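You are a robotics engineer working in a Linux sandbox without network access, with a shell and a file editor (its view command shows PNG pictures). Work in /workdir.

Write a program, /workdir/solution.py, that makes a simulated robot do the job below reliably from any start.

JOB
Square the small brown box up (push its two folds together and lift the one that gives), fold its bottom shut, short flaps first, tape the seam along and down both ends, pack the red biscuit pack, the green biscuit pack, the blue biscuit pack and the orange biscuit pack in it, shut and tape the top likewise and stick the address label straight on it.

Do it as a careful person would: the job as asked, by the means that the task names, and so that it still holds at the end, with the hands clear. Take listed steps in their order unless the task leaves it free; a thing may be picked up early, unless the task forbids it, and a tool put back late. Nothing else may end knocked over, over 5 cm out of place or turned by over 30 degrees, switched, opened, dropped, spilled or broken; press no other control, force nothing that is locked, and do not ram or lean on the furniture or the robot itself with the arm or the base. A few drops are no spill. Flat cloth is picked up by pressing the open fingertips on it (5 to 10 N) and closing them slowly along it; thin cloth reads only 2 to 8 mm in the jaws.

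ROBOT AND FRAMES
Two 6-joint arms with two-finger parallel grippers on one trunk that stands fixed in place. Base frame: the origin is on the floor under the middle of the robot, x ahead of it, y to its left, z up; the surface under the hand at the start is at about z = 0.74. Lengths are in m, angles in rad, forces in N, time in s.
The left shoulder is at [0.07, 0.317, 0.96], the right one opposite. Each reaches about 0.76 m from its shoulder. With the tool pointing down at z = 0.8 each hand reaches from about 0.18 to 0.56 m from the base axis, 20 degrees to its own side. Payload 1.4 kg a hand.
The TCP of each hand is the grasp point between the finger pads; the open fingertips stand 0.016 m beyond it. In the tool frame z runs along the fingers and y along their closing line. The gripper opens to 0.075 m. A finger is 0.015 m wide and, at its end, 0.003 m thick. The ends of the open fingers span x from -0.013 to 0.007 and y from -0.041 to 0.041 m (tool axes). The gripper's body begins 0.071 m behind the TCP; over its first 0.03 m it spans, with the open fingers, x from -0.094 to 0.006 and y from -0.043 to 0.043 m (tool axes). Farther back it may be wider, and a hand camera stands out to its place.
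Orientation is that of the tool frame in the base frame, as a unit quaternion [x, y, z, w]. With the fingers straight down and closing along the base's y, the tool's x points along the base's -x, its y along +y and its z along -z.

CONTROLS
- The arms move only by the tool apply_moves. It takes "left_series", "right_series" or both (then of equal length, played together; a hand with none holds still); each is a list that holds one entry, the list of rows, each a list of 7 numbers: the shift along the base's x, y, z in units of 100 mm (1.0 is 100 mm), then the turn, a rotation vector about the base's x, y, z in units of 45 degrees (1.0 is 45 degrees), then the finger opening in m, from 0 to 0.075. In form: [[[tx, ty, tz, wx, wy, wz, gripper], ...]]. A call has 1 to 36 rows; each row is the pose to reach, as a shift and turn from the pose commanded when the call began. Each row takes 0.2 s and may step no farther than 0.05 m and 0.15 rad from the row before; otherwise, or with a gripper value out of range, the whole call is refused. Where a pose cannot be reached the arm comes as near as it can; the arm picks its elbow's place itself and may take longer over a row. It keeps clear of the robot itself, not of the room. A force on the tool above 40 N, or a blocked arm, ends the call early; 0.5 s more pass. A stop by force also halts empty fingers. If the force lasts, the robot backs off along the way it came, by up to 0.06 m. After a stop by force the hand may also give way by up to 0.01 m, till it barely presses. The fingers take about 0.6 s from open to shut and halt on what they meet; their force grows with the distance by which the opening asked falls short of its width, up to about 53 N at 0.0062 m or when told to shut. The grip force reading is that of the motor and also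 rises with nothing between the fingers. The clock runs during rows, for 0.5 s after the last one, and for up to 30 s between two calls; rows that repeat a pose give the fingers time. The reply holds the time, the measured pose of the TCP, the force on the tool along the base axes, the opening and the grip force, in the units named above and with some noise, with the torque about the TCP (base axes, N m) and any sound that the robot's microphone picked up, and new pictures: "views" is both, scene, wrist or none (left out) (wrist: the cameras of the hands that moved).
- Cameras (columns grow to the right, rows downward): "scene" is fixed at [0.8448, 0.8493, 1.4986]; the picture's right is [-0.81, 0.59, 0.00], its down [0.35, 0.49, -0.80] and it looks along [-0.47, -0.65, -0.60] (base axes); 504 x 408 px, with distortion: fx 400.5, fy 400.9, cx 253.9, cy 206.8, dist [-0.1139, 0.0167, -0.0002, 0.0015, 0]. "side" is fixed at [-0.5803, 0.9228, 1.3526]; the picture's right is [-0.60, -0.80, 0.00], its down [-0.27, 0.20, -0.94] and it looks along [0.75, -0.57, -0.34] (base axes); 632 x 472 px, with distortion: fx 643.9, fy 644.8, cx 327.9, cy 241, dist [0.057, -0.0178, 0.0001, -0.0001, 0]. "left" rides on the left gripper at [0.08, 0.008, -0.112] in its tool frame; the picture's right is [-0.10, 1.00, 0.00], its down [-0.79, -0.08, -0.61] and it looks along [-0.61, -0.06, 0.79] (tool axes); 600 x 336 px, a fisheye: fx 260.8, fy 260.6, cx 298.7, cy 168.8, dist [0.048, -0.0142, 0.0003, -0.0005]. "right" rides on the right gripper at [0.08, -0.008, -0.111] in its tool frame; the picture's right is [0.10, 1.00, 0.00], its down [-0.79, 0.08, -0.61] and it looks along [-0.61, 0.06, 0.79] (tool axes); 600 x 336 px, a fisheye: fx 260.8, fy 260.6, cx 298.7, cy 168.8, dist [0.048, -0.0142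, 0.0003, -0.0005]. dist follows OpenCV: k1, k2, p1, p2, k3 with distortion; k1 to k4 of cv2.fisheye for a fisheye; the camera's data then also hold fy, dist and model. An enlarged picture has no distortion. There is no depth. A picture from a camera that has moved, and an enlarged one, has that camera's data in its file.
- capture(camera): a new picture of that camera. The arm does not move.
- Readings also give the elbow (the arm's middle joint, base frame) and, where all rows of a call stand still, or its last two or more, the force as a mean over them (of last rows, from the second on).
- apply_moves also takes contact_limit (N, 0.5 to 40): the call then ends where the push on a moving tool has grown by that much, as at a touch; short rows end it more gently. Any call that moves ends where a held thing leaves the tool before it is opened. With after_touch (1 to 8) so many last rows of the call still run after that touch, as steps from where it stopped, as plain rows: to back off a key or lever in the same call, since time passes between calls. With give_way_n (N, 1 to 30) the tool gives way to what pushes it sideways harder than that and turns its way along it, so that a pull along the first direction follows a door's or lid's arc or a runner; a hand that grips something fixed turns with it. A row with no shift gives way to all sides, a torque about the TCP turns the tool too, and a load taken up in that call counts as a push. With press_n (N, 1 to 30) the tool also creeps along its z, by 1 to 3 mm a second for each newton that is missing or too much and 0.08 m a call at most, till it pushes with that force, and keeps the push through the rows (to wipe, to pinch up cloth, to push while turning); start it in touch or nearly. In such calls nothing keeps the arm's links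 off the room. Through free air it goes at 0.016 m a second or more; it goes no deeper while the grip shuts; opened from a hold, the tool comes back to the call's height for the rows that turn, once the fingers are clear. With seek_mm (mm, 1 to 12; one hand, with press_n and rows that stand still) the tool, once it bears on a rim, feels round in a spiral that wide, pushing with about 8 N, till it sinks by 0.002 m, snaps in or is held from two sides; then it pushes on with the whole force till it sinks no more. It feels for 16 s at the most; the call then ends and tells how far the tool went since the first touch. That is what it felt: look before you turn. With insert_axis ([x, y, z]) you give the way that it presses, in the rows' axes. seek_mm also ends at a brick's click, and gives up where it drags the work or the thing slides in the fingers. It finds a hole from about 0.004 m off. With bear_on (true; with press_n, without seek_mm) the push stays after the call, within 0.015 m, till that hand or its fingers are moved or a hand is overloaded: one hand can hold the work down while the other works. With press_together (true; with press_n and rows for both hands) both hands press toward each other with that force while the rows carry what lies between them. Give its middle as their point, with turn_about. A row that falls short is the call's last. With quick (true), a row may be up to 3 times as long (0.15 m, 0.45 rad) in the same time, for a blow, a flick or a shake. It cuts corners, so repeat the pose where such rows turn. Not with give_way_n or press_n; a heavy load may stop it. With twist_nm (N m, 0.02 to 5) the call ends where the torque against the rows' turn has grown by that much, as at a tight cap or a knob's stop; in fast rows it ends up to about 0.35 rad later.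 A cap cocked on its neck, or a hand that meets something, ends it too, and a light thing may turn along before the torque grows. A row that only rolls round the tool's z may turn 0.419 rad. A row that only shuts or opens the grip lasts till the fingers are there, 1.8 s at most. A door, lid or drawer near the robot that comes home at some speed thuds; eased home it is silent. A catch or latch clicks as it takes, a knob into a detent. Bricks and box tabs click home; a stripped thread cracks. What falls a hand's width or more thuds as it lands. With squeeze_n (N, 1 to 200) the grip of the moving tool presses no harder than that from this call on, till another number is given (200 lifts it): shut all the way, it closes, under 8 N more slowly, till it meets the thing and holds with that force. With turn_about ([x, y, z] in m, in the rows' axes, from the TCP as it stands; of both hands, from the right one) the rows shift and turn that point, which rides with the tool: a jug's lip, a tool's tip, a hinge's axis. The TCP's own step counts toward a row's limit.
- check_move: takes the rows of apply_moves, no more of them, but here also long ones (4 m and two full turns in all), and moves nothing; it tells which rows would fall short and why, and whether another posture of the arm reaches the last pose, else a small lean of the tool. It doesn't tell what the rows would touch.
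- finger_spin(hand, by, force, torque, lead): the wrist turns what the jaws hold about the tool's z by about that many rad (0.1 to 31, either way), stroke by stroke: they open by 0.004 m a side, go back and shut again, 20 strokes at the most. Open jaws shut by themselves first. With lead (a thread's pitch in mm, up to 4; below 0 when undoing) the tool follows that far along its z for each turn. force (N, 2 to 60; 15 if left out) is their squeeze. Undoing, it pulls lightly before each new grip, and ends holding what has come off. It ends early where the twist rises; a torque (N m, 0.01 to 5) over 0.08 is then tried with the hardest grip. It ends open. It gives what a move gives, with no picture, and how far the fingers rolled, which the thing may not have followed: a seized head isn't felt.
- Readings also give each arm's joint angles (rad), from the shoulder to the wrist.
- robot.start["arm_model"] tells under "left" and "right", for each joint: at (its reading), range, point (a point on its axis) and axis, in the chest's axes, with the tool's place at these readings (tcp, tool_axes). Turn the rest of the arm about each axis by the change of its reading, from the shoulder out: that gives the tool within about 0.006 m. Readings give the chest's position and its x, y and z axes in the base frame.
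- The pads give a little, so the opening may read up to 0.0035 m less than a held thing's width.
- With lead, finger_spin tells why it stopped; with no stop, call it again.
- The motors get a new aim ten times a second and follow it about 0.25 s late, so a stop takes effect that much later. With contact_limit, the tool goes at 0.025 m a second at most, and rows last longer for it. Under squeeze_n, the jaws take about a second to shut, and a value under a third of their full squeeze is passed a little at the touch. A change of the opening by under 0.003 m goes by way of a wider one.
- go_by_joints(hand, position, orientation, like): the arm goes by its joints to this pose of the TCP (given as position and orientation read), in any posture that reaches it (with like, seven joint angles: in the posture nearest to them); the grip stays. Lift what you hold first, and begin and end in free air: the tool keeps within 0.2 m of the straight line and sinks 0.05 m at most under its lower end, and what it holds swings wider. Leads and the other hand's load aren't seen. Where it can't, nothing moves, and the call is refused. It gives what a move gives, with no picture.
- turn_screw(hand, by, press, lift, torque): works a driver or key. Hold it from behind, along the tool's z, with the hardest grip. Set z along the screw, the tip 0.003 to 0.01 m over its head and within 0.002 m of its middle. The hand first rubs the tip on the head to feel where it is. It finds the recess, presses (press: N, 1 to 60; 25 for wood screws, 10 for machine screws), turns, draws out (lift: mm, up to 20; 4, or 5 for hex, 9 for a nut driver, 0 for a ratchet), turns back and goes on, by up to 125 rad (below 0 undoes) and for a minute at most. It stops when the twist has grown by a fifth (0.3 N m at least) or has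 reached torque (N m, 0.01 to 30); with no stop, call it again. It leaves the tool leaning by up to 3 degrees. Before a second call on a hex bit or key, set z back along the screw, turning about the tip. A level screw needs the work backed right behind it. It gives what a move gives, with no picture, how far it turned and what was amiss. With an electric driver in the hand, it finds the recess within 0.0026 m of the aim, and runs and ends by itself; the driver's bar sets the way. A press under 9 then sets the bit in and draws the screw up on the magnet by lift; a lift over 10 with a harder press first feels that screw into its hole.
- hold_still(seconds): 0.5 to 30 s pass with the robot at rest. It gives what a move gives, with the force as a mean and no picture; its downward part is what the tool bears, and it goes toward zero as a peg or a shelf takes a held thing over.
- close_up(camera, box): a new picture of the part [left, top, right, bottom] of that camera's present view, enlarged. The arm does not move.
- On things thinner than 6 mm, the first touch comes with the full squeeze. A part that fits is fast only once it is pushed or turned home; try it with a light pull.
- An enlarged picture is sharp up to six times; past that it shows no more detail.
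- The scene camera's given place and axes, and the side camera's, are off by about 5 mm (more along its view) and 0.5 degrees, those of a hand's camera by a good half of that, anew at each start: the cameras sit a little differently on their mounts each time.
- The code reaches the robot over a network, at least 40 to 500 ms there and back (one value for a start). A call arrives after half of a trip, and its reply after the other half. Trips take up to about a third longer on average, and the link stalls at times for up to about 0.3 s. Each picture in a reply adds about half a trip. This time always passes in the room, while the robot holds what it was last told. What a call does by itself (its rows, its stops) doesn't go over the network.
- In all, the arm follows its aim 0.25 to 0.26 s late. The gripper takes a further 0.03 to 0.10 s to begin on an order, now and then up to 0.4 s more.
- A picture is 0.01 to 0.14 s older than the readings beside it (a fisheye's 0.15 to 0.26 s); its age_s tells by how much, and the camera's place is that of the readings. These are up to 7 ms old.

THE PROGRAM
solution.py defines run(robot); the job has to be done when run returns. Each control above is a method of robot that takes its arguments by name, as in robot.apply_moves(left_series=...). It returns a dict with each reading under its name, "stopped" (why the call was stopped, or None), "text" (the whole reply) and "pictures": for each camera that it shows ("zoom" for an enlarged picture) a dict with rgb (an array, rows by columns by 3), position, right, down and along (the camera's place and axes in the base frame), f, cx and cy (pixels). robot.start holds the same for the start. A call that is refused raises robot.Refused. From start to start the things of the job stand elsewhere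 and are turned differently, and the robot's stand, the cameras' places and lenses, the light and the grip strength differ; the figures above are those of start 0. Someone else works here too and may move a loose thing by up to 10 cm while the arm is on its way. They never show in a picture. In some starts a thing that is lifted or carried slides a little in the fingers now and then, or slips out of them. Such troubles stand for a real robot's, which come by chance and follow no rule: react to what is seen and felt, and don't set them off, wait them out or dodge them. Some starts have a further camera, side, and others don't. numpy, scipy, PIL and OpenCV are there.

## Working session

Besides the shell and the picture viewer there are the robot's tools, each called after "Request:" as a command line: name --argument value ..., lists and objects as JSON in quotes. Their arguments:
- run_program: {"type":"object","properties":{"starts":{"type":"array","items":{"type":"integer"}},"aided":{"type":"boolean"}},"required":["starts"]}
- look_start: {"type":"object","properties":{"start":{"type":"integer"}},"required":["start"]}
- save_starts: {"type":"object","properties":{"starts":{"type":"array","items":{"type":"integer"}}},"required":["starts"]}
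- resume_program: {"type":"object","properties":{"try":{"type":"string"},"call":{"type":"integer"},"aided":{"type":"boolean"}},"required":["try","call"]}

Start 0 reads:
time: 0.0
left_position: [0.2005, 0.62, 0.9637]
left_orientation: [-0.005, 1.0, 0.005, 0.001]
left_contact_force: [0.0, -0.1, 0.7]
left_ft_torque: [-0.02, 0.02, -0.02]
left_width: 0.0751
left_finger_force: 0.0
left_joint angles: [-1.047, 0.368, 0.0, 1.452, 1.311, 1.574, -1.037]
left_elbow: [0.1179, 0.4, 1.2059]
right_position: [0.2692, 0.0321, 0.9647]
right_orientation: [-0.009, 1.0, 0.002, 0.002]
right_contact_force: [0.3, 0.4, 0.7]
right_ft_torque: [-0.02, 0.0, 0.0]
right_width: 0.0751
right_finger_force: 0.1
right_joint angles: [0.922, 0.586, 0.0, 1.124, 1.426, 1.573, 0.902]
right_elbow: [0.1601, -0.1681, 1.1797]
chest position: [0.0001, 0.0, 0.96]
chest axes: [[1.0, 0.0, 0.0], [0.0, 1.0, 0.0], [0.0, 0.0, 1.0]]
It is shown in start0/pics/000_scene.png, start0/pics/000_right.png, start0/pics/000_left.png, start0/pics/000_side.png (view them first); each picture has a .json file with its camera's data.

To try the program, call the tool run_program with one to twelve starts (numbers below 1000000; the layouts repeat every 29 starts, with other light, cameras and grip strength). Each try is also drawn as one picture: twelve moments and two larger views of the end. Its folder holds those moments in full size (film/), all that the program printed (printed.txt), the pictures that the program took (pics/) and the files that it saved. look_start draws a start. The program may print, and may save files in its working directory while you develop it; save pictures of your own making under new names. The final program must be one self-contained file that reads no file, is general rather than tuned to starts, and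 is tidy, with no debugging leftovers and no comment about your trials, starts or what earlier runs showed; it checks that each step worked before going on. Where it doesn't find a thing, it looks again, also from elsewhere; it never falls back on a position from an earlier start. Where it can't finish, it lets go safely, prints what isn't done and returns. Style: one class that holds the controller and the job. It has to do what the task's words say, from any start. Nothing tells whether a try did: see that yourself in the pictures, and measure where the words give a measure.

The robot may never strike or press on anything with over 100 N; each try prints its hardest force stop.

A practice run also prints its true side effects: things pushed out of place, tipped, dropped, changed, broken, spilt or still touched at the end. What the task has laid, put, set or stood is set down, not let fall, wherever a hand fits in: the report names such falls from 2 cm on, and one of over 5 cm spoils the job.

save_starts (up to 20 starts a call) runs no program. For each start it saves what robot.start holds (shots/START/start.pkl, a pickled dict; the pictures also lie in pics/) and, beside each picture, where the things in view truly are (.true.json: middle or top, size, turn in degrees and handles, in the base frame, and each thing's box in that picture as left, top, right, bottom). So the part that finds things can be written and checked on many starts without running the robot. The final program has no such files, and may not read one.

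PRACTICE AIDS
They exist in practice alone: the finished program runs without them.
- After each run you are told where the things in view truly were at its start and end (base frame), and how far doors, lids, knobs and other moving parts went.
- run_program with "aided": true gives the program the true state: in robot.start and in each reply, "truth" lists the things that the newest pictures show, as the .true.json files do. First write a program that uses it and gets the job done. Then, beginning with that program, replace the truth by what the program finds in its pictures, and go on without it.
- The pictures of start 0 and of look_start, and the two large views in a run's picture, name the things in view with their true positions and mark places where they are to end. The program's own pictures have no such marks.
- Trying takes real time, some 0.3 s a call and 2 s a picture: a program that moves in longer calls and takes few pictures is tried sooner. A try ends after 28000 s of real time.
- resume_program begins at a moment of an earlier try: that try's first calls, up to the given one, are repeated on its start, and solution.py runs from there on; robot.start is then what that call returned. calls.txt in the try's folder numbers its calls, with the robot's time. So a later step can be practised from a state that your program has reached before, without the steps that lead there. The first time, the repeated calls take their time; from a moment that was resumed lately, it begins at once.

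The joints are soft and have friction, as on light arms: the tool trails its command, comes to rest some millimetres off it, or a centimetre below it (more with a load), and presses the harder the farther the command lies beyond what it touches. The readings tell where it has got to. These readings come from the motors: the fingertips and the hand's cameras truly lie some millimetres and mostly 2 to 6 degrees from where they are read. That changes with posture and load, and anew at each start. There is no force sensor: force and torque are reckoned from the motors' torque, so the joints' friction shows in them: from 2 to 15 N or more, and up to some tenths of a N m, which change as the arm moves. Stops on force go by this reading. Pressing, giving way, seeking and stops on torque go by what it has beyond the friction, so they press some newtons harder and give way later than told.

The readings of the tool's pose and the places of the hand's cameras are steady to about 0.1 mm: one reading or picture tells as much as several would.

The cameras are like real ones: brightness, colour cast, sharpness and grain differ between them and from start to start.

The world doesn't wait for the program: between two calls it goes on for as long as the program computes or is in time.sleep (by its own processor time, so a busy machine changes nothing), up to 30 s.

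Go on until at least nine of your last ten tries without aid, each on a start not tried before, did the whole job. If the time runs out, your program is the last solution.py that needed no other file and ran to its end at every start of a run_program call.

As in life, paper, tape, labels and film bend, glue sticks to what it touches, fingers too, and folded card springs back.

```bash
cd /workdir; ls -laR . | head -50; nproc; free -g; python3 -c "import sys; print(sys.version)"; pip list 2>/dev/null
```

```text
.:
total 16
drwxr-xr-x  4 agent agent 4096 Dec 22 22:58 .
drwxr-xr-x 22 root  root  4096 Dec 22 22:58 ..
drwxr-xr-x  2 agent agent 4096 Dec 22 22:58 pics
drwxr-xr-x  3 agent agent 4096 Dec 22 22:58 start0

./pics:
total 8
drwxr-xr-x 2 agent agent 4096 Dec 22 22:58 .
drwxr-xr-x 4 agent agent 4096 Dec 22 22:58 ..

./start0:
total 12
drwxr-xr-x 3 agent agent 4096 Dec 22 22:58 .
drwxr-xr-x 4 agent agent 4096 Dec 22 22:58 ..
drwxr-xr-x 2 agent agent 4096 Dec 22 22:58 pics

./start0/pics:
total 1388
drwxr-xr-x 2 agent agent   4096 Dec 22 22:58 .
drwxr-xr-x 3 agent agent   4096 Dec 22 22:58 ..
-rw-r--r-- 1 agent agent    273 Jan  1  1970 000_left.json
-rw-r--r-- 1 agent agent 298805 Jan  1  1970 000_left.png
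-rw-r--r-- 1 agent agent    274 Jan  1  1970 000_right.json
-rw-r--r-- 1 agent agent 292096 Jan  1  1970 000_right.png
-rw-r--r-- 1 agent agent    277 Jan  1  1970 000_scene.json
-rw-r--r-- 1 agent agent 318121 Jan  1  1970 000_scene.png
-rw-r--r-- 1 agent agent    275 Jan  1  1970 000_side.json
-rw-r--r-- 1 agent agent 479484 Jan  1  1970 000_side.png
2
               total        used        free      shared  buff/cache   available
Mem:               3           0           3           0           0           3
Swap:              0           0           0
3.13.15 (main, Aug  5 2026, 12:25:43) [GCC 15.3.0]
```

View /workdir/start0/pics/000_scene.png

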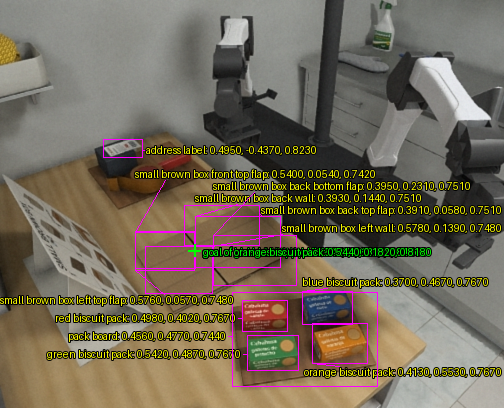

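View /workdir/start0/pics/000_right.png

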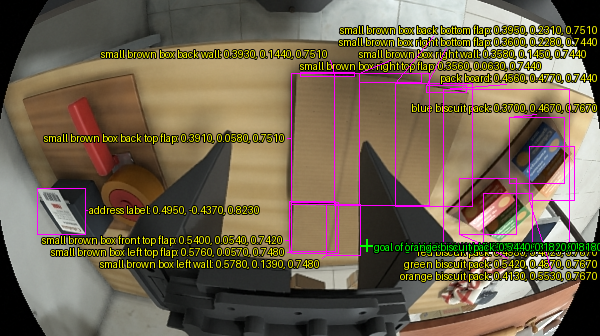

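View /workdir/start0/pics/000_left.png

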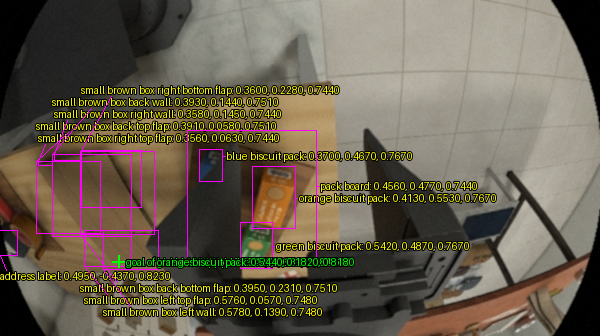

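View /workdir/start0/pics/000_side.png

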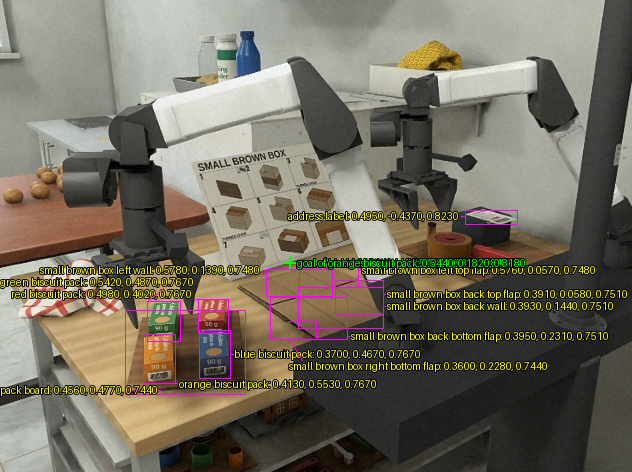

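Request:
save_starts --starts '[0,1,2,3,4,5,6,7,8,9,10,11]'

```text
shots/0: start.pkl, pics/000_scene.true.json, pics/000_right.true.json, pics/000_left.true.json, pics/000_side.true.json
shots/1: start.pkl, pics/000_scene.true.json, pics/000_right.true.json, pics/000_left.true.json, pics/000_side.true.json
shots/2: start.pkl, pics/000_scene.true.json, pics/000_right.true.json, pics/000_left.true.json, pics/000_side.true.json
shots/3: start.pkl, pics/000_scene.true.json, pics/000_right.true.json, pics/000_left.true.json, pics/000_side.true.json
shots/4: start.pkl, pics/000_scene.true.json, pics/000_right.true.json, pics/000_left.true.json, pics/000_side.true.json
shots/5: start.pkl, pics/000_scene.true.json, pics/000_right.true.json, pics/000_left.true.json, pics/000_side.true.json
shots/6: start.pkl, pics/000_scene.true.json, pics/000_right.true.json, pics/000_left.true.json, pics/000_side.true.json
shots/7: start.pkl, pics/000_scene.true.json, pics/000_right.true.json, pics/000_left.true.json, pics/000_side.true.json
shots/8: start.pkl, pics/000_scene.true.json, pics/000_right.true.json, pics/000_left.true.json, pics/000_side.true.json
shots/9: start.pkl, pics/000_scene.true.json, pics/000_right.true.json, pics/000_left.true.json, pics/000_side.true.json
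shots/10: start.pkl, pics/000_scene.true.json, pics/000_right.true.json, pics/000_left.true.json, pics/000_side.true.json
shots/11: start.pkl, pics/000_scene.true.json, pics/000_right.true.json, pics/000_left.true.json, pics/000_side.true.json
```

```bash
cd /workdir; cat start0/pics/*.json; python3 -c "
import numpy, scipy, cv2, PIL; print(numpy.__version__, scipy.__version__, cv2.__version__, PIL.__version__)
import importlib
for m in ['matplotlib','mujoco','sklearn','torch','skimage','numba']:
    try: importlib.import_module(m); print(m,'ok')
    except Exception as e: print(m,'no')
"; which gcc g++ cc
```

```text
{"position": [0.1205, 0.6255, 1.0741], "right": [0.0878, 0.996, 0.0119], "down": [0.7867, -0.0766, 0.6125], "along": [0.611, -0.0443, -0.7904], "f": 260.8, "cx": 298.7, "cy": 168.8, "fy": 260.6, "dist": [0.048, -0.0142, 0.0003, -0.0005], "model": "fisheye", "age_s": 0.179}{"position": [0.1872, 0.0218, 1.0753], "right": [-0.1145, 0.9934, 0.0027], "down": [0.7829, 0.0886, 0.6158], "along": [0.6115, 0.0727, -0.7879], "f": 260.8, "cx": 298.7, "cy": 168.8, "fy": 260.6, "dist": [0.048, -0.0142, 0.0003, -0.0005], "model": "fisheye", "age_s": 0.194}{"position": [0.8448, 0.8493, 1.4986], "right": [-0.8106, 0.5856, 0.0], "down": [0.3536, 0.4895, -0.7971], "along": [-0.4668, -0.6461, -0.6038], "f": 400.5, "cx": 253.9, "cy": 206.8, "fy": 400.9, "dist": [-0.1139, 0.0167, -0.0002, 0.0015, 0], "model": "radial", "age_s": 0.017}{"position": [-0.5803, 0.9228, 1.3526], "right": [-0.6031, -0.7977, 0.0], "down": [-0.27, 0.2041, -0.941], "along": [0.7506, -0.5675, -0.3384], "f": 643.9, "cx": 327.9, "cy": 241.0, "fy": 644.8, "dist": [0.057, -0.0178, 0.0001, -0.0001, 0], "model": "radial", "age_s": 0.032}2.3.5 1.16.1 4.12.0 12.3.0
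matplotlib no
mujoco ok
sklearn no
torch no
skimage no
numba nowhich: no gcc in (/usr/local/sbin:/usr/local/bin:/usr/sbin:/usr/bin:/sbin:/bin)
which: no g++ in (/usr/local/sbin:/usr/local/bin:/usr/sbin:/usr/bin:/sbin:/bin)
which: no cc in (/usr/local/sbin:/usr/local/bin:/usr/sbin:/usr/bin:/sbin:/bin)
```

```bash
cd /workdir; ls -R shots/0; python3 -c "
import pickle, json, numpy as np
s=pickle.load(open('shots/0/start.pkl','rb'))
for k,v in s.items():
    if k=='pictures':
        for c,p in v.items(): print(c,{a:(b.shape if hasattr(b,'shape') and a=='rgb' else b) for a,b in p.items()})
    else: print(k,':',v)
"; for c in scene right left side; do echo $c; cat shots/0/pics/000_$c.true.json; echo; done
```

```text
shots/0:
pics
start.pkl

shots/0/pics:
000_left.json
000_left.png
000_left.true.json
000_right.json
000_right.png
000_right.true.json
000_scene.json
000_scene.png
000_scene.true.json
000_side.json
000_side.png
000_side.true.json
stopped : None
text : time: 0.0
left_position: [0.2005, 0.62, 0.9637]
left_orientation: [-0.005, 1.0, 0.005, 0.001]
left_contact_force: [0.0, -0.1, 0.7]
left_ft_torque: [-0.02, 0.02, -0.02]
left_width: 0.0751
left_finger_force: 0.0
left_joint angles: [-1.047, 0.368, 0.0, 1.452, 1.311, 1.574, -1.037]
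left_elbow: [0.1179, 0.4, 1.2059]
right_position: [0.2692, 0.0321, 0.9647]
right_orientation: [-0.009, 1.0, 0.002, 0.002]
right_contact_force: [0.3, 0.4, 0.7]
right_ft_torque: [-0.02, 0.0, 0.0]
right_width: 0.0751
right_finger_force: 0.1
right_joint angles: [0.922, 0.586, 0.0, 1.124, 1.426, 1.573, 0.902]
right_elbow: [0.1601, -0.1681, 1.1797]
chest position: [0.0001, 0.0, 0.96]
chest axes: [[1.0, 0.0, 0.0], [0.0, 1.0, 0.0], [0.0, 0.0, 1.0]]
time : 0.0
left_position : [0.2005, 0.62, 0.9637]
left_orientation : [-0.005, 1.0, 0.005, 0.001]
left_contact_force : [0.0, -0.1, 0.7]
left_ft_torque : [-0.02, 0.02, -0.02]
left_width : 0.0751
left_finger_force : 0.0
left_joint angles : [-1.047, 0.368, 0.0, 1.452, 1.311, 1.574, -1.037]
left_elbow : [0.1179, 0.4, 1.2059]
right_position : [0.2692, 0.0321, 0.9647]
right_orientation : [-0.009, 1.0, 0.002, 0.002]
right_contact_force : [0.3, 0.4, 0.7]
right_ft_torque : [-0.02, 0.0, 0.0]
right_width : 0.0751
right_finger_force : 0.1
right_joint angles : [0.922, 0.586, 0.0, 1.124, 1.426, 1.573, 0.902]
right_elbow : [0.1601, -0.1681, 1.1797]
chest position : [0.0001, 0.0, 0.96]
chest axes : [[1.0, 0.0, 0.0], [0.0, 1.0, 0.0], [0.0, 0.0, 1.0]]
scene {'position': array([0.8448, 0.8493, 1.4986]), 'right': array([-0.8106,  0.5856,  0.    ]), 'down': array([ 0.3536,  0.4895, -0.7971]), 'along': array([-0.4668, -0.6461, -0.6038]), 'f': 400.5, 'cx': 253.9, 'cy': 206.8, 'fy': 400.9, 'dist': array([-0.1139,  0.0167, -0.0002,  0.0015,  0.    ]), 'model': 'radial', 'age_s': 0.017, 'rgb': (408, 504, 3)}
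right {'position': array([0.1872, 0.0218, 1.0753]), 'right': array([-0.1145,  0.9934,  0.0027]), 'down': array([0.7829, 0.0886, 0.6158]), 'along': array([ 0.6115,  0.0727, -0.7879]), 'f': 260.8, 'cx': 298.7, 'cy': 168.8, 'fy': 260.6, 'dist': array([ 0.048 , -0.0142,  0.0003, -0.0005]), 'model': 'fisheye', 'age_s': 0.194, 'rgb': (336, 600, 3)}
left {'position': array([0.1205, 0.6255, 1.0741]), 'right': array([0.0878, 0.996 , 0.0119]), 'down': array([ 0.7867, -0.0766,  0.6125]), 'along': array([ 0.611 , -0.0443, -0.7904]), 'f': 260.8, 'cx': 298.7, 'cy': 168.8, 'fy': 260.6, 'dist': array([ 0.048 , -0.0142,  0.0003, -0.0005]), 'model': 'fisheye', 'age_s': 0.179, 'rgb': (336, 600, 3)}
side {'position': array([-0.5803,  0.9228,  1.3526]), 'right': array([-0.6031, -0.7977,  0.    ]), 'down': array([-0.27  ,  0.2041, -0.941 ]), 'along': array([ 0.7506, -0.5675, -0.3384]), 'f': 643.9, 'cx': 327.9, 'cy': 241.0, 'fy': 644.8, 'dist': array([ 0.057 , -0.0178,  0.0001, -0.0001,  0.    ]), 'model': 'radial', 'age_s': 0.032, 'rgb': (472, 632, 3)}
arm_model : {'left': {'at': [-1.04702, 0.36792, 0.0, 1.45159, 1.31161, 1.57516, -1.03655], 'range': [[-2.58309, 3.01942], [-1.53589, 2.05949], [0.0, 0.0], [0.03491, 3.05433], [-1.53589, 1.53589], [0.03491, 3.10669], [-2.05949, 2.05949]], 'point': [[0.06, 0.3, -0.0409], [0.07, 0.3173, 0.0], [0.07, 0.3173, 0.0], [0.1175, 0.3995, 0.2463], [0.2437, 0.618, 0.2442], [0.2638, 0.6529, 0.1706], [0.2441, 0.619, 0.1349]], 'axis': [[0.0, 0.0, -1.0], [-0.866, 0.5001, 0.0], [0.0, 0.0, 0.0], [-0.866, 0.5001, 0.0], [-0.866, 0.5001, 0.0], [0.5001, 0.8659, 0.0105], [-0.0015, -0.0112, 0.9999]], 'slides': [False, False, False, False, False, False, False], 'tcp': [0.2003, 0.6201, 0.0038], 'tool_axes': [[-0.9999, -0.0104, -0.0016], [-0.0104, 0.9999, 0.0112], [0.0015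, 0.0112, -0.9999]]}, 'right': {'at': [0.92101, 0.58556, 0.0, 1.12469, 1.42628, 1.57237, 0.90321], 'range': [[-2.58309, 3.01942], [-1.53589, 2.05949], [0.0, 0.0], [0.03491, 3.05433], [-1.53589, 1.53589], [0.03491, 3.10669], [-2.05949, 2.05949]], 'point': [[0.06, -0.3, -0.0409], [0.0721, -0.2841, 0.0], [0.0721, -0.2841, 0.0], [0.1604, -0.1679, 0.22], [0.3122, 0.0319, 0.2454], [0.3363, 0.0637, 0.1715], [0.3126, 0.0323, 0.1361]], 'axis': [[0.0, 0.0, 1.0], [-0.7962, 0.605, 0.0], [0.0, 0.0, 0.0], [-0.7962, 0.605, 0.0], [-0.7962, 0.605, 0.0], [-0.605, -0.7962, -0.0049], [0.0042, 0.0029, -1.0]], 'slides': [False, False, False, False, False, False, False], 'tcp': [0.2691, 0.0319, 0.0049], 'tool_axes': [[-0.9998, -0.0179, -0.0043], [-0.0179, 0.9998, 0.0029], [0.0042, 0.0029, -1.0]]}}
scene
{"time_s": 0.0, "things": [{"name": "red biscuit pack", "centre": [0.498, 0.402, 0.767], "size": [0.098, 0.05, 0.038], "yaw": 148.0, "tilt": 0, "foot_top_z": [0.748, 0.786], "box": [242, 300, 287, 331]}, {"name": "small brown box inside", "top": [0.544, 0.182, 0.818], "size": [0.208, 0.138], "yaw": 178.0}, {"name": "green biscuit pack", "centre": [0.542, 0.487, 0.767], "size": [0.098, 0.05, 0.038], "yaw": 151.0, "tilt": 0, "foot_top_z": [0.748, 0.786], "box": [247, 335, 298, 370]}, {"name": "blue biscuit pack", "centre": [0.37, 0.467, 0.767], "size": [0.098, 0.05, 0.038], "yaw": 154.0, "tilt": 0, "foot_top_z": [0.748, 0.786], "box": [302, 291, 352, 324]}, {"name": "orange biscuit pack", "centre": [0.413, 0.553, 0.767], "size": [0.098, 0.05, 0.038], "yaw": 157.0, "tilt": 0, "foot_top_z": [0.748, 0.786], "box": [312, 323, 367, 363]}, {"name": "address label", "centre": [0.495, -0.437, 0.823], "size": [0.076, 0.114, 0.0], "yaw": -89.0, "tilt": 0, "foot_top_z": [0.822, 0.824], "box": [103, 139, 142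, 157]}, {"name": "small brown box right top flap", "centre": [0.356, 0.063, 0.744], "handles": [[0.355, 0.033, 0.744]], "moves": "turns", "axis": [-1.0, 0.03, 0.03], "pivot": [0.357, 0.101, 0.744], "now": -0.0, "shut_open": [90.0, 0.0]}, {"name": "small brown box back top flap", "centre": [0.391, 0.058, 0.751], "handles": [[0.39, 0.028, 0.751]], "moves": "turns", "axis": [1.0, -0.03, 0.0], "pivot": [0.392, 0.096, 0.751], "now": 0.0, "shut_open": [90.0, 0.0], "box": [184, 205, 259, 245]}, {"name": "small brown box right wall", "centre": [0.358, 0.145, 0.744], "moves": "turns", "axis": [0.03, 1.0, 0.0], "pivot": [0.433, 0.143, 0.743], "now": 2.0, "shut_open": [90.0, 0.0]}, {"name": "small brown box back wall", "centre": [0.393, 0.144, 0.751], "moves": "turns", "axis": [0.03, 1.0, 0.0], "pivot": [0.283, 0.147, 0.749], "now": 178.0, "shut_open": [90.0, 0.0], "box": [195, 216, 280, 267]}, {"name": "small brown box right bottom flap", "centre": [0.36, 0.228, 0.744], "handles": [[0.385, 0.257, 0.744]], "moves": "turns", "axis": [1.0, -0.03, -0.03], "pivot": [0.359, 0.19, 0.744], "now": -0.0, "shut_open": [90.0, 0.0]}, {"name": "small brown box back bottom flap", "centre": [0.395, 0.231, 0.751], "handles": [[0.36, 0.261, 0.751]], "moves": "turns", "axis": [-1.0, 0.03, 0.0], "pivot": [0.394, 0.193, 0.751], "now": 0.0, "shut_open": [90.0, 0.0], "box": [213, 235, 296, 285]}, {"name": "small brown box front top flap", "centre": [0.54, 0.054, 0.742], "handles": [[0.54, 0.024, 0.742]], "moves": "turns", "axis": [-1.0, 0.03, 0.0], "pivot": [0.541, 0.092, 0.742], "now": 0.0, "shut_open": [90.0, 0.0], "box": [135, 232, 195, 268]}, {"name": "pack board", "centre": [0.456, 0.477, 0.744], "size": [0.2, 0.28, 0.008], "yaw": 63.0, "tilt": 0, "foot_top_z": [0.74, 0.748], "box": [232, 292, 377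, 386]}, {"name": "small brown box left top flap", "centre": [0.576, 0.057, 0.748], "handles": [[0.575, 0.027, 0.748]], "moves": "turns", "axis": [1.0, -0.03, -0.03], "pivot": [0.577, 0.095, 0.748], "now": 0.0, "shut_open": [90.0, 0.0], "box": [135, 231, 194, 270]}, {"name": "small brown box left wall", "centre": [0.578, 0.139, 0.748], "moves": "turns", "axis": [0.03, 1.0, 0.0], "pivot": [0.503, 0.141, 0.749], "now": 2.0, "shut_open": [90.0, 0.0], "box": [145, 246, 212, 293]}]}
right
{"time_s": 0.0, "things": [{"name": "red biscuit pack", "centre": [0.498, 0.402, 0.767], "size": [0.098, 0.05, 0.038], "yaw": 148.0, "tilt": 0, "foot_top_z": [0.748, 0.786], "box": [459, 178, 516, 234]}, {"name": "small brown box inside", "top": [0.544, 0.182, 0.818], "size": [0.208, 0.138], "yaw": 178.0}, {"name": "green biscuit pack", "centre": [0.542, 0.487, 0.767], "size": [0.098, 0.05, 0.038], "yaw": 151.0, "tilt": 0, "foot_top_z": [0.748, 0.786], "box": [483, 193, 532, 244]}, {"name": "blue biscuit pack", "centre": [0.37, 0.467, 0.767], "size": [0.098, 0.05, 0.038], "yaw": 154.0, "tilt": 0, "foot_top_z": [0.748, 0.786], "box": [509, 117, 564, 183]}, {"name": "orange biscuit pack", "centre": [0.413, 0.553, 0.767], "size": [0.098, 0.05, 0.038], "yaw": 157.0, "tilt": 0, "foot_top_z": [0.748, 0.786], "box": [529, 146, 574, 200]}, {"name": "address label", "centre": [0.495, -0.437, 0.823], "size": [0.076, 0.114, 0.0], "yaw": -89.0, "tilt": 0, "foot_top_z": [0.822, 0.824], "box": [37, 188, 85, 234]}, {"name": "small brown box right top flap", "centre": [0.356, 0.063, 0.744], "handles": [[0.355, 0.033, 0.744]], "moves": "turns", "axis": [-1.0, 0.03, 0.03], "pivot": [0.357, 0.101, 0.744], "now": -0.0, "shut_open": [90.0, 0.0], "box": [300, 72, 354, 76]}, {"name": "small brown box back top flap",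 "centre": [0.391, 0.058, 0.751], "handles": [[0.39, 0.028, 0.751]], "moves": "turns", "axis": [1.0, -0.03, 0.0], "pivot": [0.392, 0.096, 0.751], "now": 0.0, "shut_open": [90.0, 0.0], "box": [291, 73, 359, 204]}, {"name": "small brown box right wall", "centre": [0.358, 0.145, 0.744], "moves": "turns", "axis": [0.03, 1.0, 0.0], "pivot": [0.433, 0.143, 0.743], "now": 2.0, "shut_open": [90.0, 0.0], "box": [359, 73, 421, 82]}, {"name": "small brown box back wall", "centre": [0.393, 0.144, 0.751], "moves": "turns", "axis": [0.03, 1.0, 0.0], "pivot": [0.283, 0.147, 0.749], "now": 178.0, "shut_open": [90.0, 0.0], "box": [334, 73, 429, 205]}, {"name": "small brown box right bottom flap", "centre": [0.36, 0.228, 0.744], "handles": [[0.385, 0.257, 0.744]], "moves": "turns", "axis": [1.0, -0.03, -0.03], "pivot": [0.359, 0.19, 0.744], "now": -0.0, "shut_open": [90.0, 0.0], "box": [426, 85, 466, 92]}, {"name": "small brown box back bottom flap", "centre": [0.395, 0.231, 0.751], "handles": [[0.36, 0.261, 0.751]], "moves": "turns", "axis": [-1.0, 0.03, 0.0], "pivot": [0.394, 0.193, 0.751], "now": 0.0, "shut_open": [90.0, 0.0], "box": [395, 83, 472, 206]}, {"name": "small brown box front top flap", "centre": [0.54, 0.054, 0.742], "handles": [[0.54, 0.024, 0.742]], "moves": "turns", "axis": [-1.0, 0.03, 0.0], "pivot": [0.541, 0.092, 0.742], "now": 0.0, "shut_open": [90.0, 0.0], "box": [289, 201, 335, 251]}, {"name": "pack board", "centre": [0.456, 0.477, 0.744], "size": [0.2, 0.28, 0.008], "yaw": 63.0, "tilt": 0, "foot_top_z": [0.74, 0.748], "box": [443, 89, 569, 243]}, {"name": "small brown box left top flap", "centre": [0.576, 0.057, 0.748], "handles": [[0.575, 0.027, 0.748]], "moves": "turns", "axis": [1.0, -0.03, -0.03], "pivot": [0.577, 0.095, 0.748], "now": 0.0, "shut_open": [90.0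, 0.0], "box": [291, 202, 338, 253]}, {"name": "small brown box left wall", "centre": [0.578, 0.139, 0.748], "moves": "turns", "axis": [0.03, 1.0, 0.0], "pivot": [0.503, 0.141, 0.749], "now": 2.0, "shut_open": [90.0, 0.0], "box": [326, 204, 360, 255]}]}
left
{"time_s": 0.0, "things": [{"name": "red biscuit pack", "centre": [0.498, 0.402, 0.767], "size": [0.098, 0.05, 0.038], "yaw": 148.0, "tilt": 0, "foot_top_z": [0.748, 0.786]}, {"name": "small brown box inside", "top": [0.544, 0.182, 0.818], "size": [0.208, 0.138], "yaw": 178.0}, {"name": "green biscuit pack", "centre": [0.542, 0.487, 0.767], "size": [0.098, 0.05, 0.038], "yaw": 151.0, "tilt": 0, "foot_top_z": [0.748, 0.786], "box": [240, 222, 272, 268]}, {"name": "blue biscuit pack", "centre": [0.37, 0.467, 0.767], "size": [0.098, 0.05, 0.038], "yaw": 154.0, "tilt": 0, "foot_top_z": [0.748, 0.786], "box": [199, 149, 222, 181]}, {"name": "orange biscuit pack", "centre": [0.413, 0.553, 0.767], "size": [0.098, 0.05, 0.038], "yaw": 157.0, "tilt": 0, "foot_top_z": [0.748, 0.786], "box": [252, 166, 295, 228]}, {"name": "address label", "centre": [0.495, -0.437, 0.823], "size": [0.076, 0.114, 0.0], "yaw": -89.0, "tilt": 0, "foot_top_z": [0.822, 0.824], "box": [-4, 230, 17, 255]}, {"name": "small brown box right top flap", "centre": [0.356, 0.063, 0.744], "handles": [[0.355, 0.033, 0.744]], "moves": "turns", "axis": [-1.0, 0.03, 0.03], "pivot": [0.357, 0.101, 0.744], "now": -0.0, "shut_open": [90.0, 0.0], "box": [38, 161, 52, 165]}, {"name": "small brown box back top flap", "centre": [0.391, 0.058, 0.751], "handles": [[0.39, 0.028, 0.751]], "moves": "turns", "axis": [1.0, -0.03, 0.0], "pivot": [0.392, 0.096, 0.751], "now": 0.0, "shut_open": [90.0, 0.0], "box": [36, 161, 100, 233]}, {"name": "small brown box right wall", "centre":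 [0.358, 0.145, 0.744], "moves": "turns", "axis": [0.03, 1.0, 0.0], "pivot": [0.433, 0.143, 0.743], "now": 2.0, "shut_open": [90.0, 0.0], "box": [54, 154, 80, 160]}, {"name": "small brown box back wall", "centre": [0.393, 0.144, 0.751], "moves": "turns", "axis": [0.03, 1.0, 0.0], "pivot": [0.283, 0.147, 0.749], "now": 178.0, "shut_open": [90.0, 0.0], "box": [52, 154, 131, 236]}, {"name": "small brown box right bottom flap", "centre": [0.36, 0.228, 0.744], "handles": [[0.385, 0.257, 0.744]], "moves": "turns", "axis": [1.0, -0.03, -0.03], "pivot": [0.359, 0.19, 0.744], "now": -0.0, "shut_open": [90.0, 0.0], "box": [81, 150, 141, 207]}, {"name": "small brown box back bottom flap", "centre": [0.395, 0.231, 0.751], "handles": [[0.36, 0.261, 0.751]], "moves": "turns", "axis": [-1.0, 0.03, 0.0], "pivot": [0.394, 0.193, 0.751], "now": 0.0, "shut_open": [90.0, 0.0], "box": [80, 151, 154, 234]}, {"name": "small brown box front top flap", "centre": [0.54, 0.054, 0.742], "handles": [[0.54, 0.024, 0.742]], "moves": "turns", "axis": [-1.0, 0.03, 0.0], "pivot": [0.541, 0.092, 0.742], "now": 0.0, "shut_open": [90.0, 0.0]}, {"name": "pack board", "centre": [0.456, 0.477, 0.744], "size": [0.2, 0.28, 0.008], "yaw": 63.0, "tilt": 0, "foot_top_z": [0.74, 0.748], "box": [187, 130, 316, 260]}, {"name": "small brown box left top flap", "centre": [0.576, 0.057, 0.748], "handles": [[0.575, 0.027, 0.748]], "moves": "turns", "axis": [1.0, -0.03, -0.03], "pivot": [0.577, 0.095, 0.748], "now": 0.0, "shut_open": [90.0, 0.0], "box": [84, 230, 131, 266]}, {"name": "small brown box left wall", "centre": [0.578, 0.139, 0.748], "moves": "turns", "axis": [0.03, 1.0, 0.0], "pivot": [0.503, 0.141, 0.749], "now": 2.0, "shut_open": [90.0, 0.0], "box": [103, 230, 158, 269]}]}
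side
{"time_s": 0.0, "things": [{"name": "red biscuit pack", "centre": [0.498, 0.402, 0.767], "size": [0.098, 0.05, 0.038], "yaw": 148.0, "tilt": 0, "foot_top_z": [0.748, 0.786], "box": [198, 299, 228, 333]}, {"name": "small brown box inside", "top": [0.544, 0.182, 0.818], "size": [0.208, 0.138], "yaw": 178.0}, {"name": "green biscuit pack", "centre": [0.542, 0.487, 0.767], "size": [0.098, 0.05, 0.038], "yaw": 151.0, "tilt": 0, "foot_top_z": [0.748, 0.786], "box": [147, 301, 180, 341]}, {"name": "blue biscuit pack", "centre": [0.37, 0.467, 0.767], "size": [0.098, 0.05, 0.038], "yaw": 154.0, "tilt": 0, "foot_top_z": [0.748, 0.786], "box": [199, 330, 230, 378]}, {"name": "orange biscuit pack", "centre": [0.413, 0.553, 0.767], "size": [0.098, 0.05, 0.038], "yaw": 157.0, "tilt": 0, "foot_top_z": [0.748, 0.786], "box": [143, 334, 175, 383]}, {"name": "address label", "centre": [0.495, -0.437, 0.823], "size": [0.076, 0.114, 0.0], "yaw": -89.0, "tilt": 0, "foot_top_z": [0.822, 0.824], "box": [465, 210, 517, 224]}, {"name": "small brown box right top flap", "centre": [0.356, 0.063, 0.744], "handles": [[0.355, 0.033, 0.744]], "moves": "turns", "axis": [-1.0, 0.03, 0.03], "pivot": [0.357, 0.101, 0.744], "now": -0.0, "shut_open": [90.0, 0.0]}, {"name": "small brown box back top flap", "centre": [0.391, 0.058, 0.751], "handles": [[0.39, 0.028, 0.751]], "moves": "turns", "axis": [1.0, -0.03, 0.0], "pivot": [0.392, 0.096, 0.751], "now": 0.0, "shut_open": [90.0, 0.0], "box": [335, 280, 383, 314]}, {"name": "small brown box right wall", "centre": [0.358, 0.145, 0.744], "moves": "turns", "axis": [0.03, 1.0, 0.0], "pivot": [0.433, 0.143, 0.743], "now": 2.0, "shut_open": [90.0, 0.0]}, {"name": "small brown box back wall", "centre": [0.393, 0.144, 0.751], "moves": "turns", "axis": [0.03, 1.0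, 0.0], "pivot": [0.283, 0.147, 0.749], "now": 178.0, "shut_open": [90.0, 0.0], "box": [298, 287, 383, 328]}, {"name": "small brown box right bottom flap", "centre": [0.36, 0.228, 0.744], "handles": [[0.385, 0.257, 0.744]], "moves": "turns", "axis": [1.0, -0.03, -0.03], "pivot": [0.359, 0.19, 0.744], "now": -0.0, "shut_open": [90.0, 0.0], "box": [289, 321, 316, 339]}, {"name": "small brown box back bottom flap", "centre": [0.395, 0.231, 0.751], "handles": [[0.36, 0.261, 0.751]], "moves": "turns", "axis": [-1.0, 0.03, 0.0], "pivot": [0.394, 0.193, 0.751], "now": 0.0, "shut_open": [90.0, 0.0], "box": [270, 297, 347, 339]}, {"name": "small brown box front top flap", "centre": [0.54, 0.054, 0.742], "handles": [[0.54, 0.024, 0.742]], "moves": "turns", "axis": [-1.0, 0.03, 0.0], "pivot": [0.541, 0.092, 0.742], "now": 0.0, "shut_open": [90.0, 0.0]}, {"name": "pack board", "centre": [0.456, 0.477, 0.744], "size": [0.2, 0.28, 0.008], "yaw": 63.0, "tilt": 0, "foot_top_z": [0.74, 0.748], "box": [125, 310, 245, 394]}, {"name": "small brown box left top flap", "centre": [0.576, 0.057, 0.748], "handles": [[0.575, 0.027, 0.748]], "moves": "turns", "axis": [1.0, -0.03, -0.03], "pivot": [0.577, 0.095, 0.748], "now": 0.0, "shut_open": [90.0, 0.0], "box": [299, 263, 358, 287]}, {"name": "small brown box left wall", "centre": [0.578, 0.139, 0.748], "moves": "turns", "axis": [0.03, 1.0, 0.0], "pivot": [0.503, 0.141, 0.749], "now": 2.0, "shut_open": [90.0, 0.0], "box": [266, 269, 332, 296]}]}
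```

```bash
cd /workdir; cat > solution.py <<'E'
def run(robot):
    robot.close_up(camera="side", box=[185,135,365,285])
    robot.close_up(camera="side", box=[410,190,540,290])
    robot.close_up(camera="scene", box=[80,120,210,220])
    robot.close_up(camera="right", box=[10,80,190,260])
    robot.close_up(camera="scene", box=[120,190,310,310])
    robot.close_up(camera="side", box=[230,250,400,360])
    robot.close_up(camera="side", box=[190,155,280,225])
    robot.close_up(camera="side", box=[260,145,350,215])
    robot.close_up(camera="side", box=[205,200,295,280])
    robot.close_up(camera="side", box=[275,190,365,270])
E
python3 - <<'E'
from PIL import Image
W=Image.new('RGB',(504*4,408*3))
for i in range(12):
    W.paste(Image.open(f'shots/{i}/pics/000_scene.png'),((i%4)*504,(i//4)*408))
W.save('pics/m_scene.png')
E
```

```text
(no output)
```

Request:
run_program --starts '[0]' --aided true

```text
start 0: the program ran to its end; ended at 3 s after 10 calls; force stops 0; side effects: none; picture: runs/002_start0/film.png
truly, at the start (base frame, m): red biscuit pack middle [0.498, 0.402, 0.767], turned 148.0 degrees; small brown box inside top [0.544, 0.182, 0.818], turned 178.0 degrees; green biscuit pack middle [0.542, 0.487, 0.767], turned 151.0 degrees; blue biscuit pack middle [0.37, 0.467, 0.767], turned 154.0 degrees; orange biscuit pack middle [0.413, 0.553, 0.767], turned 157.0 degrees; address label middle [0.495, -0.437, 0.823], turned -89.0 degrees; small brown box right top flap middle [0.356, 0.063, 0.744], turned to -0.0 degrees (shut 90.0, open 0.0); small brown box back top flap middle [0.391, 0.058, 0.751], turned to 0.0 degrees (shut 90.0, open 0.0); small brown box right wall middle [0.358, 0.145, 0.744], turned to 2.0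 degrees (shut 90.0, open 0.0); small brown box back wall middle [0.393, 0.144, 0.751], turned to 178.0 degrees (shut 90.0, open 0.0); small brown box right bottom flap middle [0.36, 0.228, 0.744], turned to -0.0 degrees (shut 90.0, open 0.0); small brown box back bottom flap middle [0.395, 0.231, 0.751], turned to 0.0 degrees (shut 90.0, open 0.0); small brown box front top flap middle [0.54, 0.054, 0.742], turned to 0.0 degrees (shut 90.0, open 0.0); pack board middle [0.456, 0.477, 0.744], turned 63.0 degrees; small brown box left top flap middle [0.576, 0.057, 0.748], turned to 0.0 degrees (shut 90.0, open 0.0); small brown box left wall middle [0.578, 0.139, 0.748], turned to 2.0 degrees (shut 90.0, open 0.0)
truly, at the end (base frame, m): red biscuit pack middle [0.498, 0.402, 0.767], turned 148.0 degrees; small brown box inside top [0.544, 0.182, 0.818], turned 178.0 degrees; green biscuit pack middle [0.542, 0.487, 0.767], turned 151.0 degrees; blue biscuit pack middle [0.37, 0.467, 0.767], turned 154.0 degrees; orange biscuit pack middle [0.413, 0.553, 0.767], turned 157.0 degrees; address label middle [0.495, -0.437, 0.823], turned -89.0 degrees; small brown box right top flap middle [0.356, 0.063, 0.744], turned to -0.0 degrees (shut 90.0, open 0.0); small brown box back top flap middle [0.391, 0.058, 0.751], turned to 0.0 degrees (shut 90.0, open 0.0); small brown box right wall middle [0.358, 0.145, 0.744], turned to 2.0 degrees (shut 90.0, open 0.0); small brown box back wall middle [0.393, 0.144, 0.751], turned to 178.0 degrees (shut 90.0, open 0.0); small brown box right bottom flap middle [0.36, 0.228, 0.744], turned to -0.0 degrees (shut 90.0, open 0.0); small brown box back bottom flap middle [0.395, 0.231, 0.751], turned to 0.0 degrees (shut 90.0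, open 0.0); small brown box front top flap middle [0.54, 0.054, 0.742], turned to 0.0 degrees (shut 90.0, open 0.0); pack board middle [0.456, 0.477, 0.744], turned 63.0 degrees; small brown box left top flap middle [0.576, 0.057, 0.748], turned to 0.0 degrees (shut 90.0, open 0.0); small brown box left wall middle [0.578, 0.139, 0.748], turned to 2.0 degrees (shut 90.0, open 0.0)
truly, parts that move: small brown box right top flap turns from 90 (shut) to 0 (open) degrees: -0 at the start, -0 to -0 on the way, -0 at the end; small brown box back top flap turns from 90 (shut) to 0 (open) degrees: 0 at the start, 0 to 0 on the way, 0 at the end; small brown box right wall turns from 90 (shut) to 0 (open) degrees: 2 at the start, 2 to 2 on the way, 2 at the end; small brown box back wall turns from 90 (shut) to 0 (open) degrees: 178 at the start, 178 to 178 on the way, 178 at the end; small brown box right bottom flap turns from 90 (shut) to 0 (open) degrees: -0 at the start, -0 to -0 on the way, -0 at the end; small brown box back bottom flap turns from 90 (shut) to 0 (open) degrees: 0 at the start, 0 to 0 on the way, 0 at the end; small brown box front top flap turns from 90 (shut) to 0 (open) degrees: 0 at the start, 0 to 0 on the way, 0 at the end; small brown box left top flap turns from 90 (shut) to 0 (open) degrees: 0 at the start, 0 to 0 on the way, 0 at the end
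```

View /workdir/pics/m_scene.png

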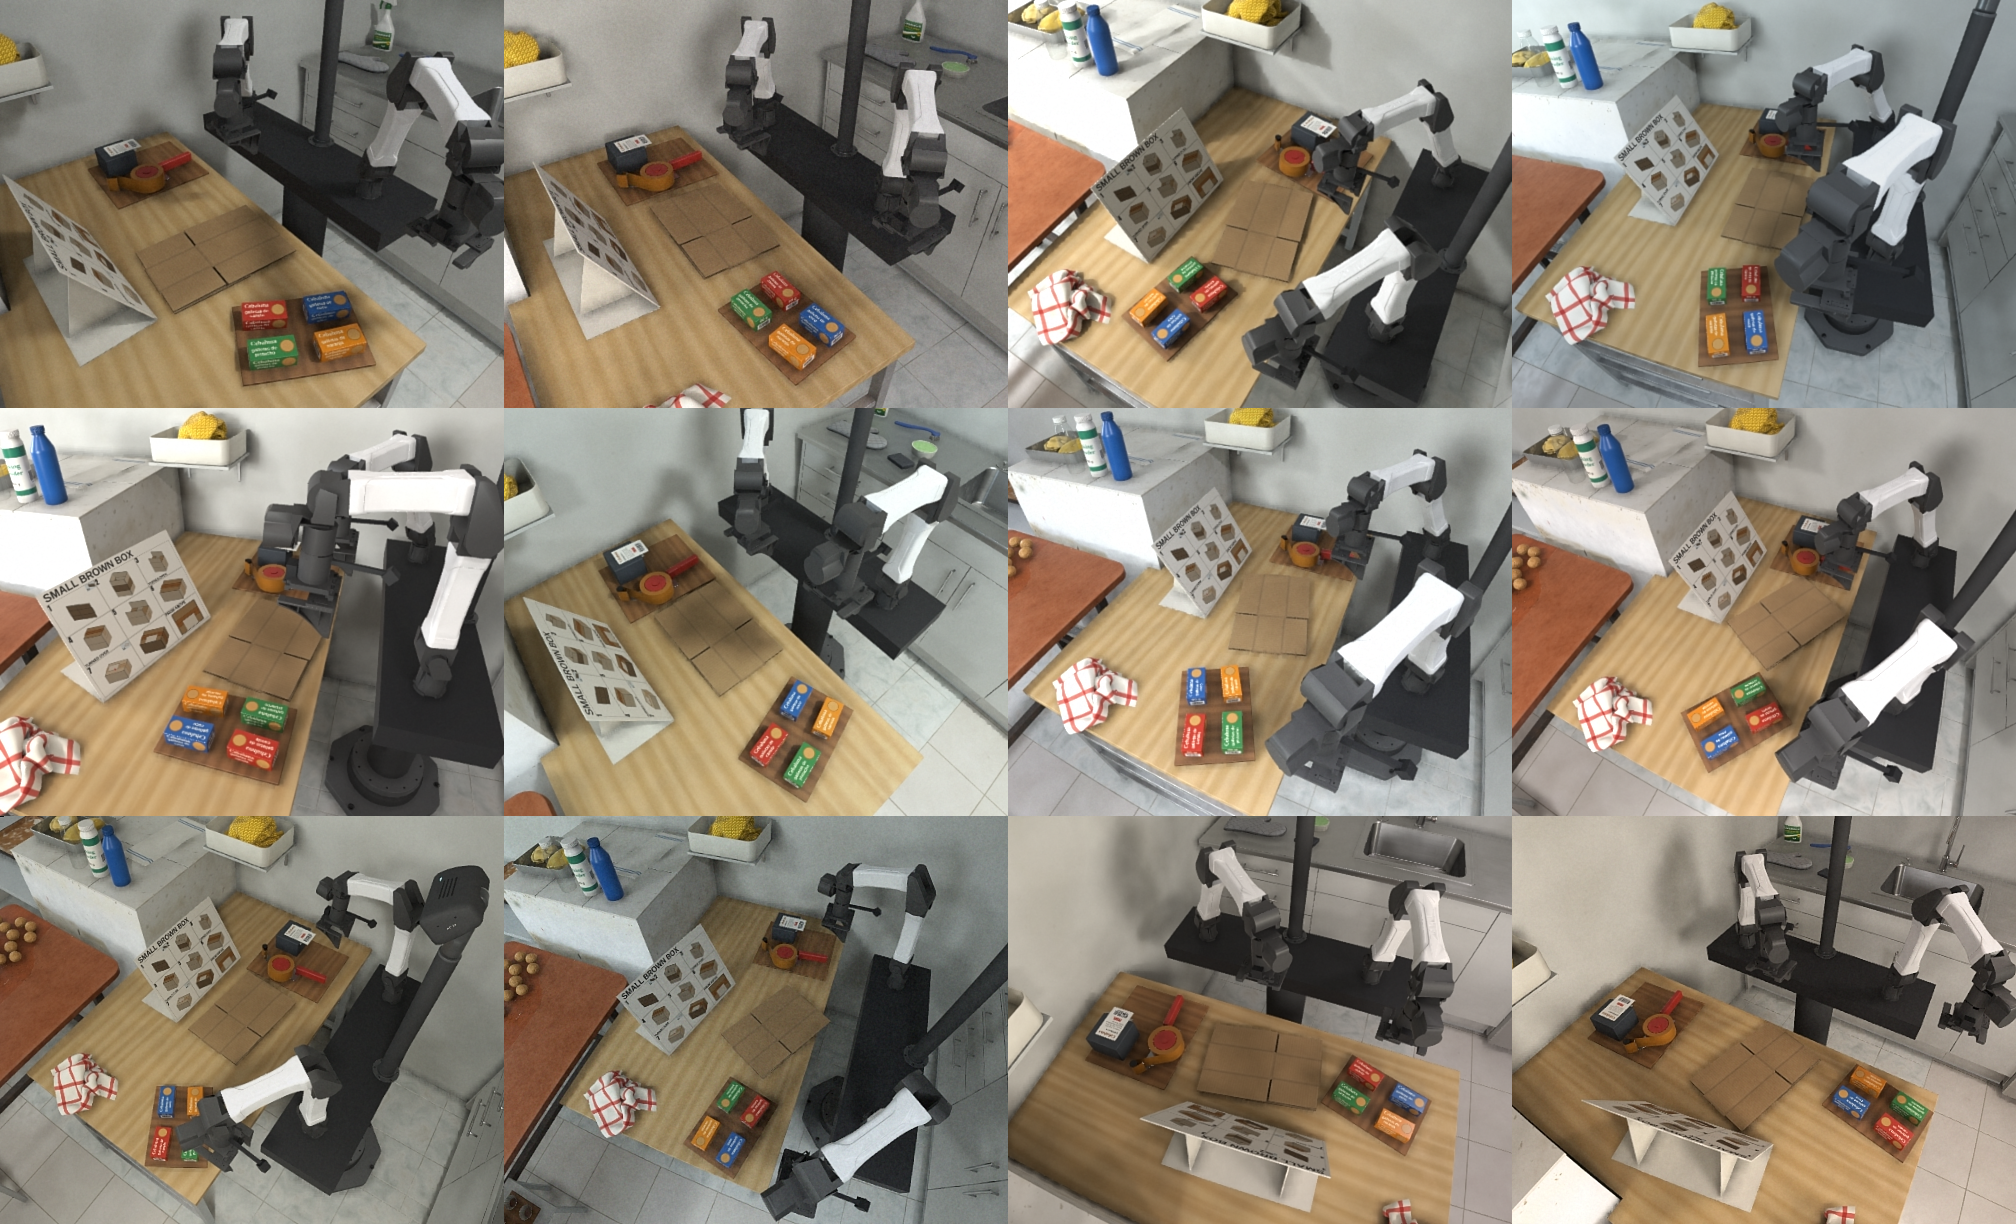

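```bash
cd /workdir; ls runs/002_start0 runs/002_start0/pics; cat runs/002_start0/calls.txt; python3 -c "
from PIL import Image
import glob
for f in sorted(glob.glob('runs/002_start0/pics/*.png')): print(f, Image.open(f).size)"; cat runs/002_start0/pics/001*.json
```

```text
runs/002_start0:
calls.txt
film
film.png
pics
printed.txt
solution.py

runs/002_start0/pics:
000_left.json
000_left.png
000_right.json
000_right.png
000_scene.json
000_scene.png
000_side.json
000_side.png
001_zoom.json
001_zoom.png
002_zoom.json
002_zoom.png
003_zoom.json
003_zoom.png
004_zoom.json
004_zoom.png
005_zoom.json
005_zoom.png
006_zoom.json
006_zoom.png
007_zoom.json
007_zoom.png
008_zoom.json
008_zoom.png
009_zoom.json
009_zoom.png
010_zoom.json
010_zoom.png
1 0.1 s close_up
2 0.5 s close_up
3 0.8 s close_up
4 1.2 s close_up
5 1.5 s close_up
6 1.8 s close_up
7 2.2 s close_up
8 2.6 s close_up
9 2.9 s close_up
10 3.3 s close_up
runs/002_start0/pics/000_left.png (600, 336)
runs/002_start0/pics/000_right.png (600, 336)
runs/002_start0/pics/000_scene.png (504, 408)
runs/002_start0/pics/000_side.png (632, 472)
runs/002_start0/pics/001_zoom.png (632, 472)
runs/002_start0/pics/002_zoom.png (632, 472)
runs/002_start0/pics/003_zoom.png (504, 408)
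runs/002_start0/pics/004_zoom.png (600, 600)
runs/002_start0/pics/005_zoom.png (504, 408)
runs/002_start0/pics/006_zoom.png (632, 472)
runs/002_start0/pics/007_zoom.png (632, 472)
runs/002_start0/pics/008_zoom.png (632, 472)
runs/002_start0/pics/009_zoom.png (632, 472)
runs/002_start0/pics/010_zoom.png (632, 472)
{"position": [-0.5803, 0.9228, 1.3526], "right": [-0.6031, -0.7977, 0.0], "down": [-0.27, 0.2041, -0.941], "along": [0.7506, -0.5675, -0.3384], "f": 2034.2, "cx": 482.4, "cy": 333.6, "age_s": 0.016}
```

```bash
cd /workdir; cat > mont.py <<'E'
import sys
from PIL import Image, ImageDraw
def mont(files,out,cols=3,w=None,label=True):
    ims=[Image.open(f).convert('RGB') for f in files]
    if w: ims=[i.resize((w,int(i.height*w/i.width)),Image.LANCZOS) for i in ims]
    W=max(i.width for i in ims);H=max(i.height for i in ims)
    rows=(len(ims)+cols-1)//cols
    M=Image.new('RGB',(W*min(cols,len(ims)),H*rows))
    for k,i in enumerate(ims):
        if label: ImageDraw.Draw(i).text((3,3),files[k].split('/')[-1][:-4],fill=(255,255,0))
        M.paste(i,((k%cols)*W,(k//cols)*H))
    M.save(out)
if __name__=='__main__':
    mont(sys.argv[4:],sys.argv[1],int(sys.argv[2]),int(sys.argv[3]) or None)
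E
python3 mont.py pics/a.png 2 0 runs/002_start0/pics/00{7,8,9}_zoom.png runs/002_start0/pics/010_zoom.png; python3 mont.py pics/b.png 3 0 runs/002_start0/pics/00{1,2,3,4,5,6}_zoom.png
```

```text
(no output)
```

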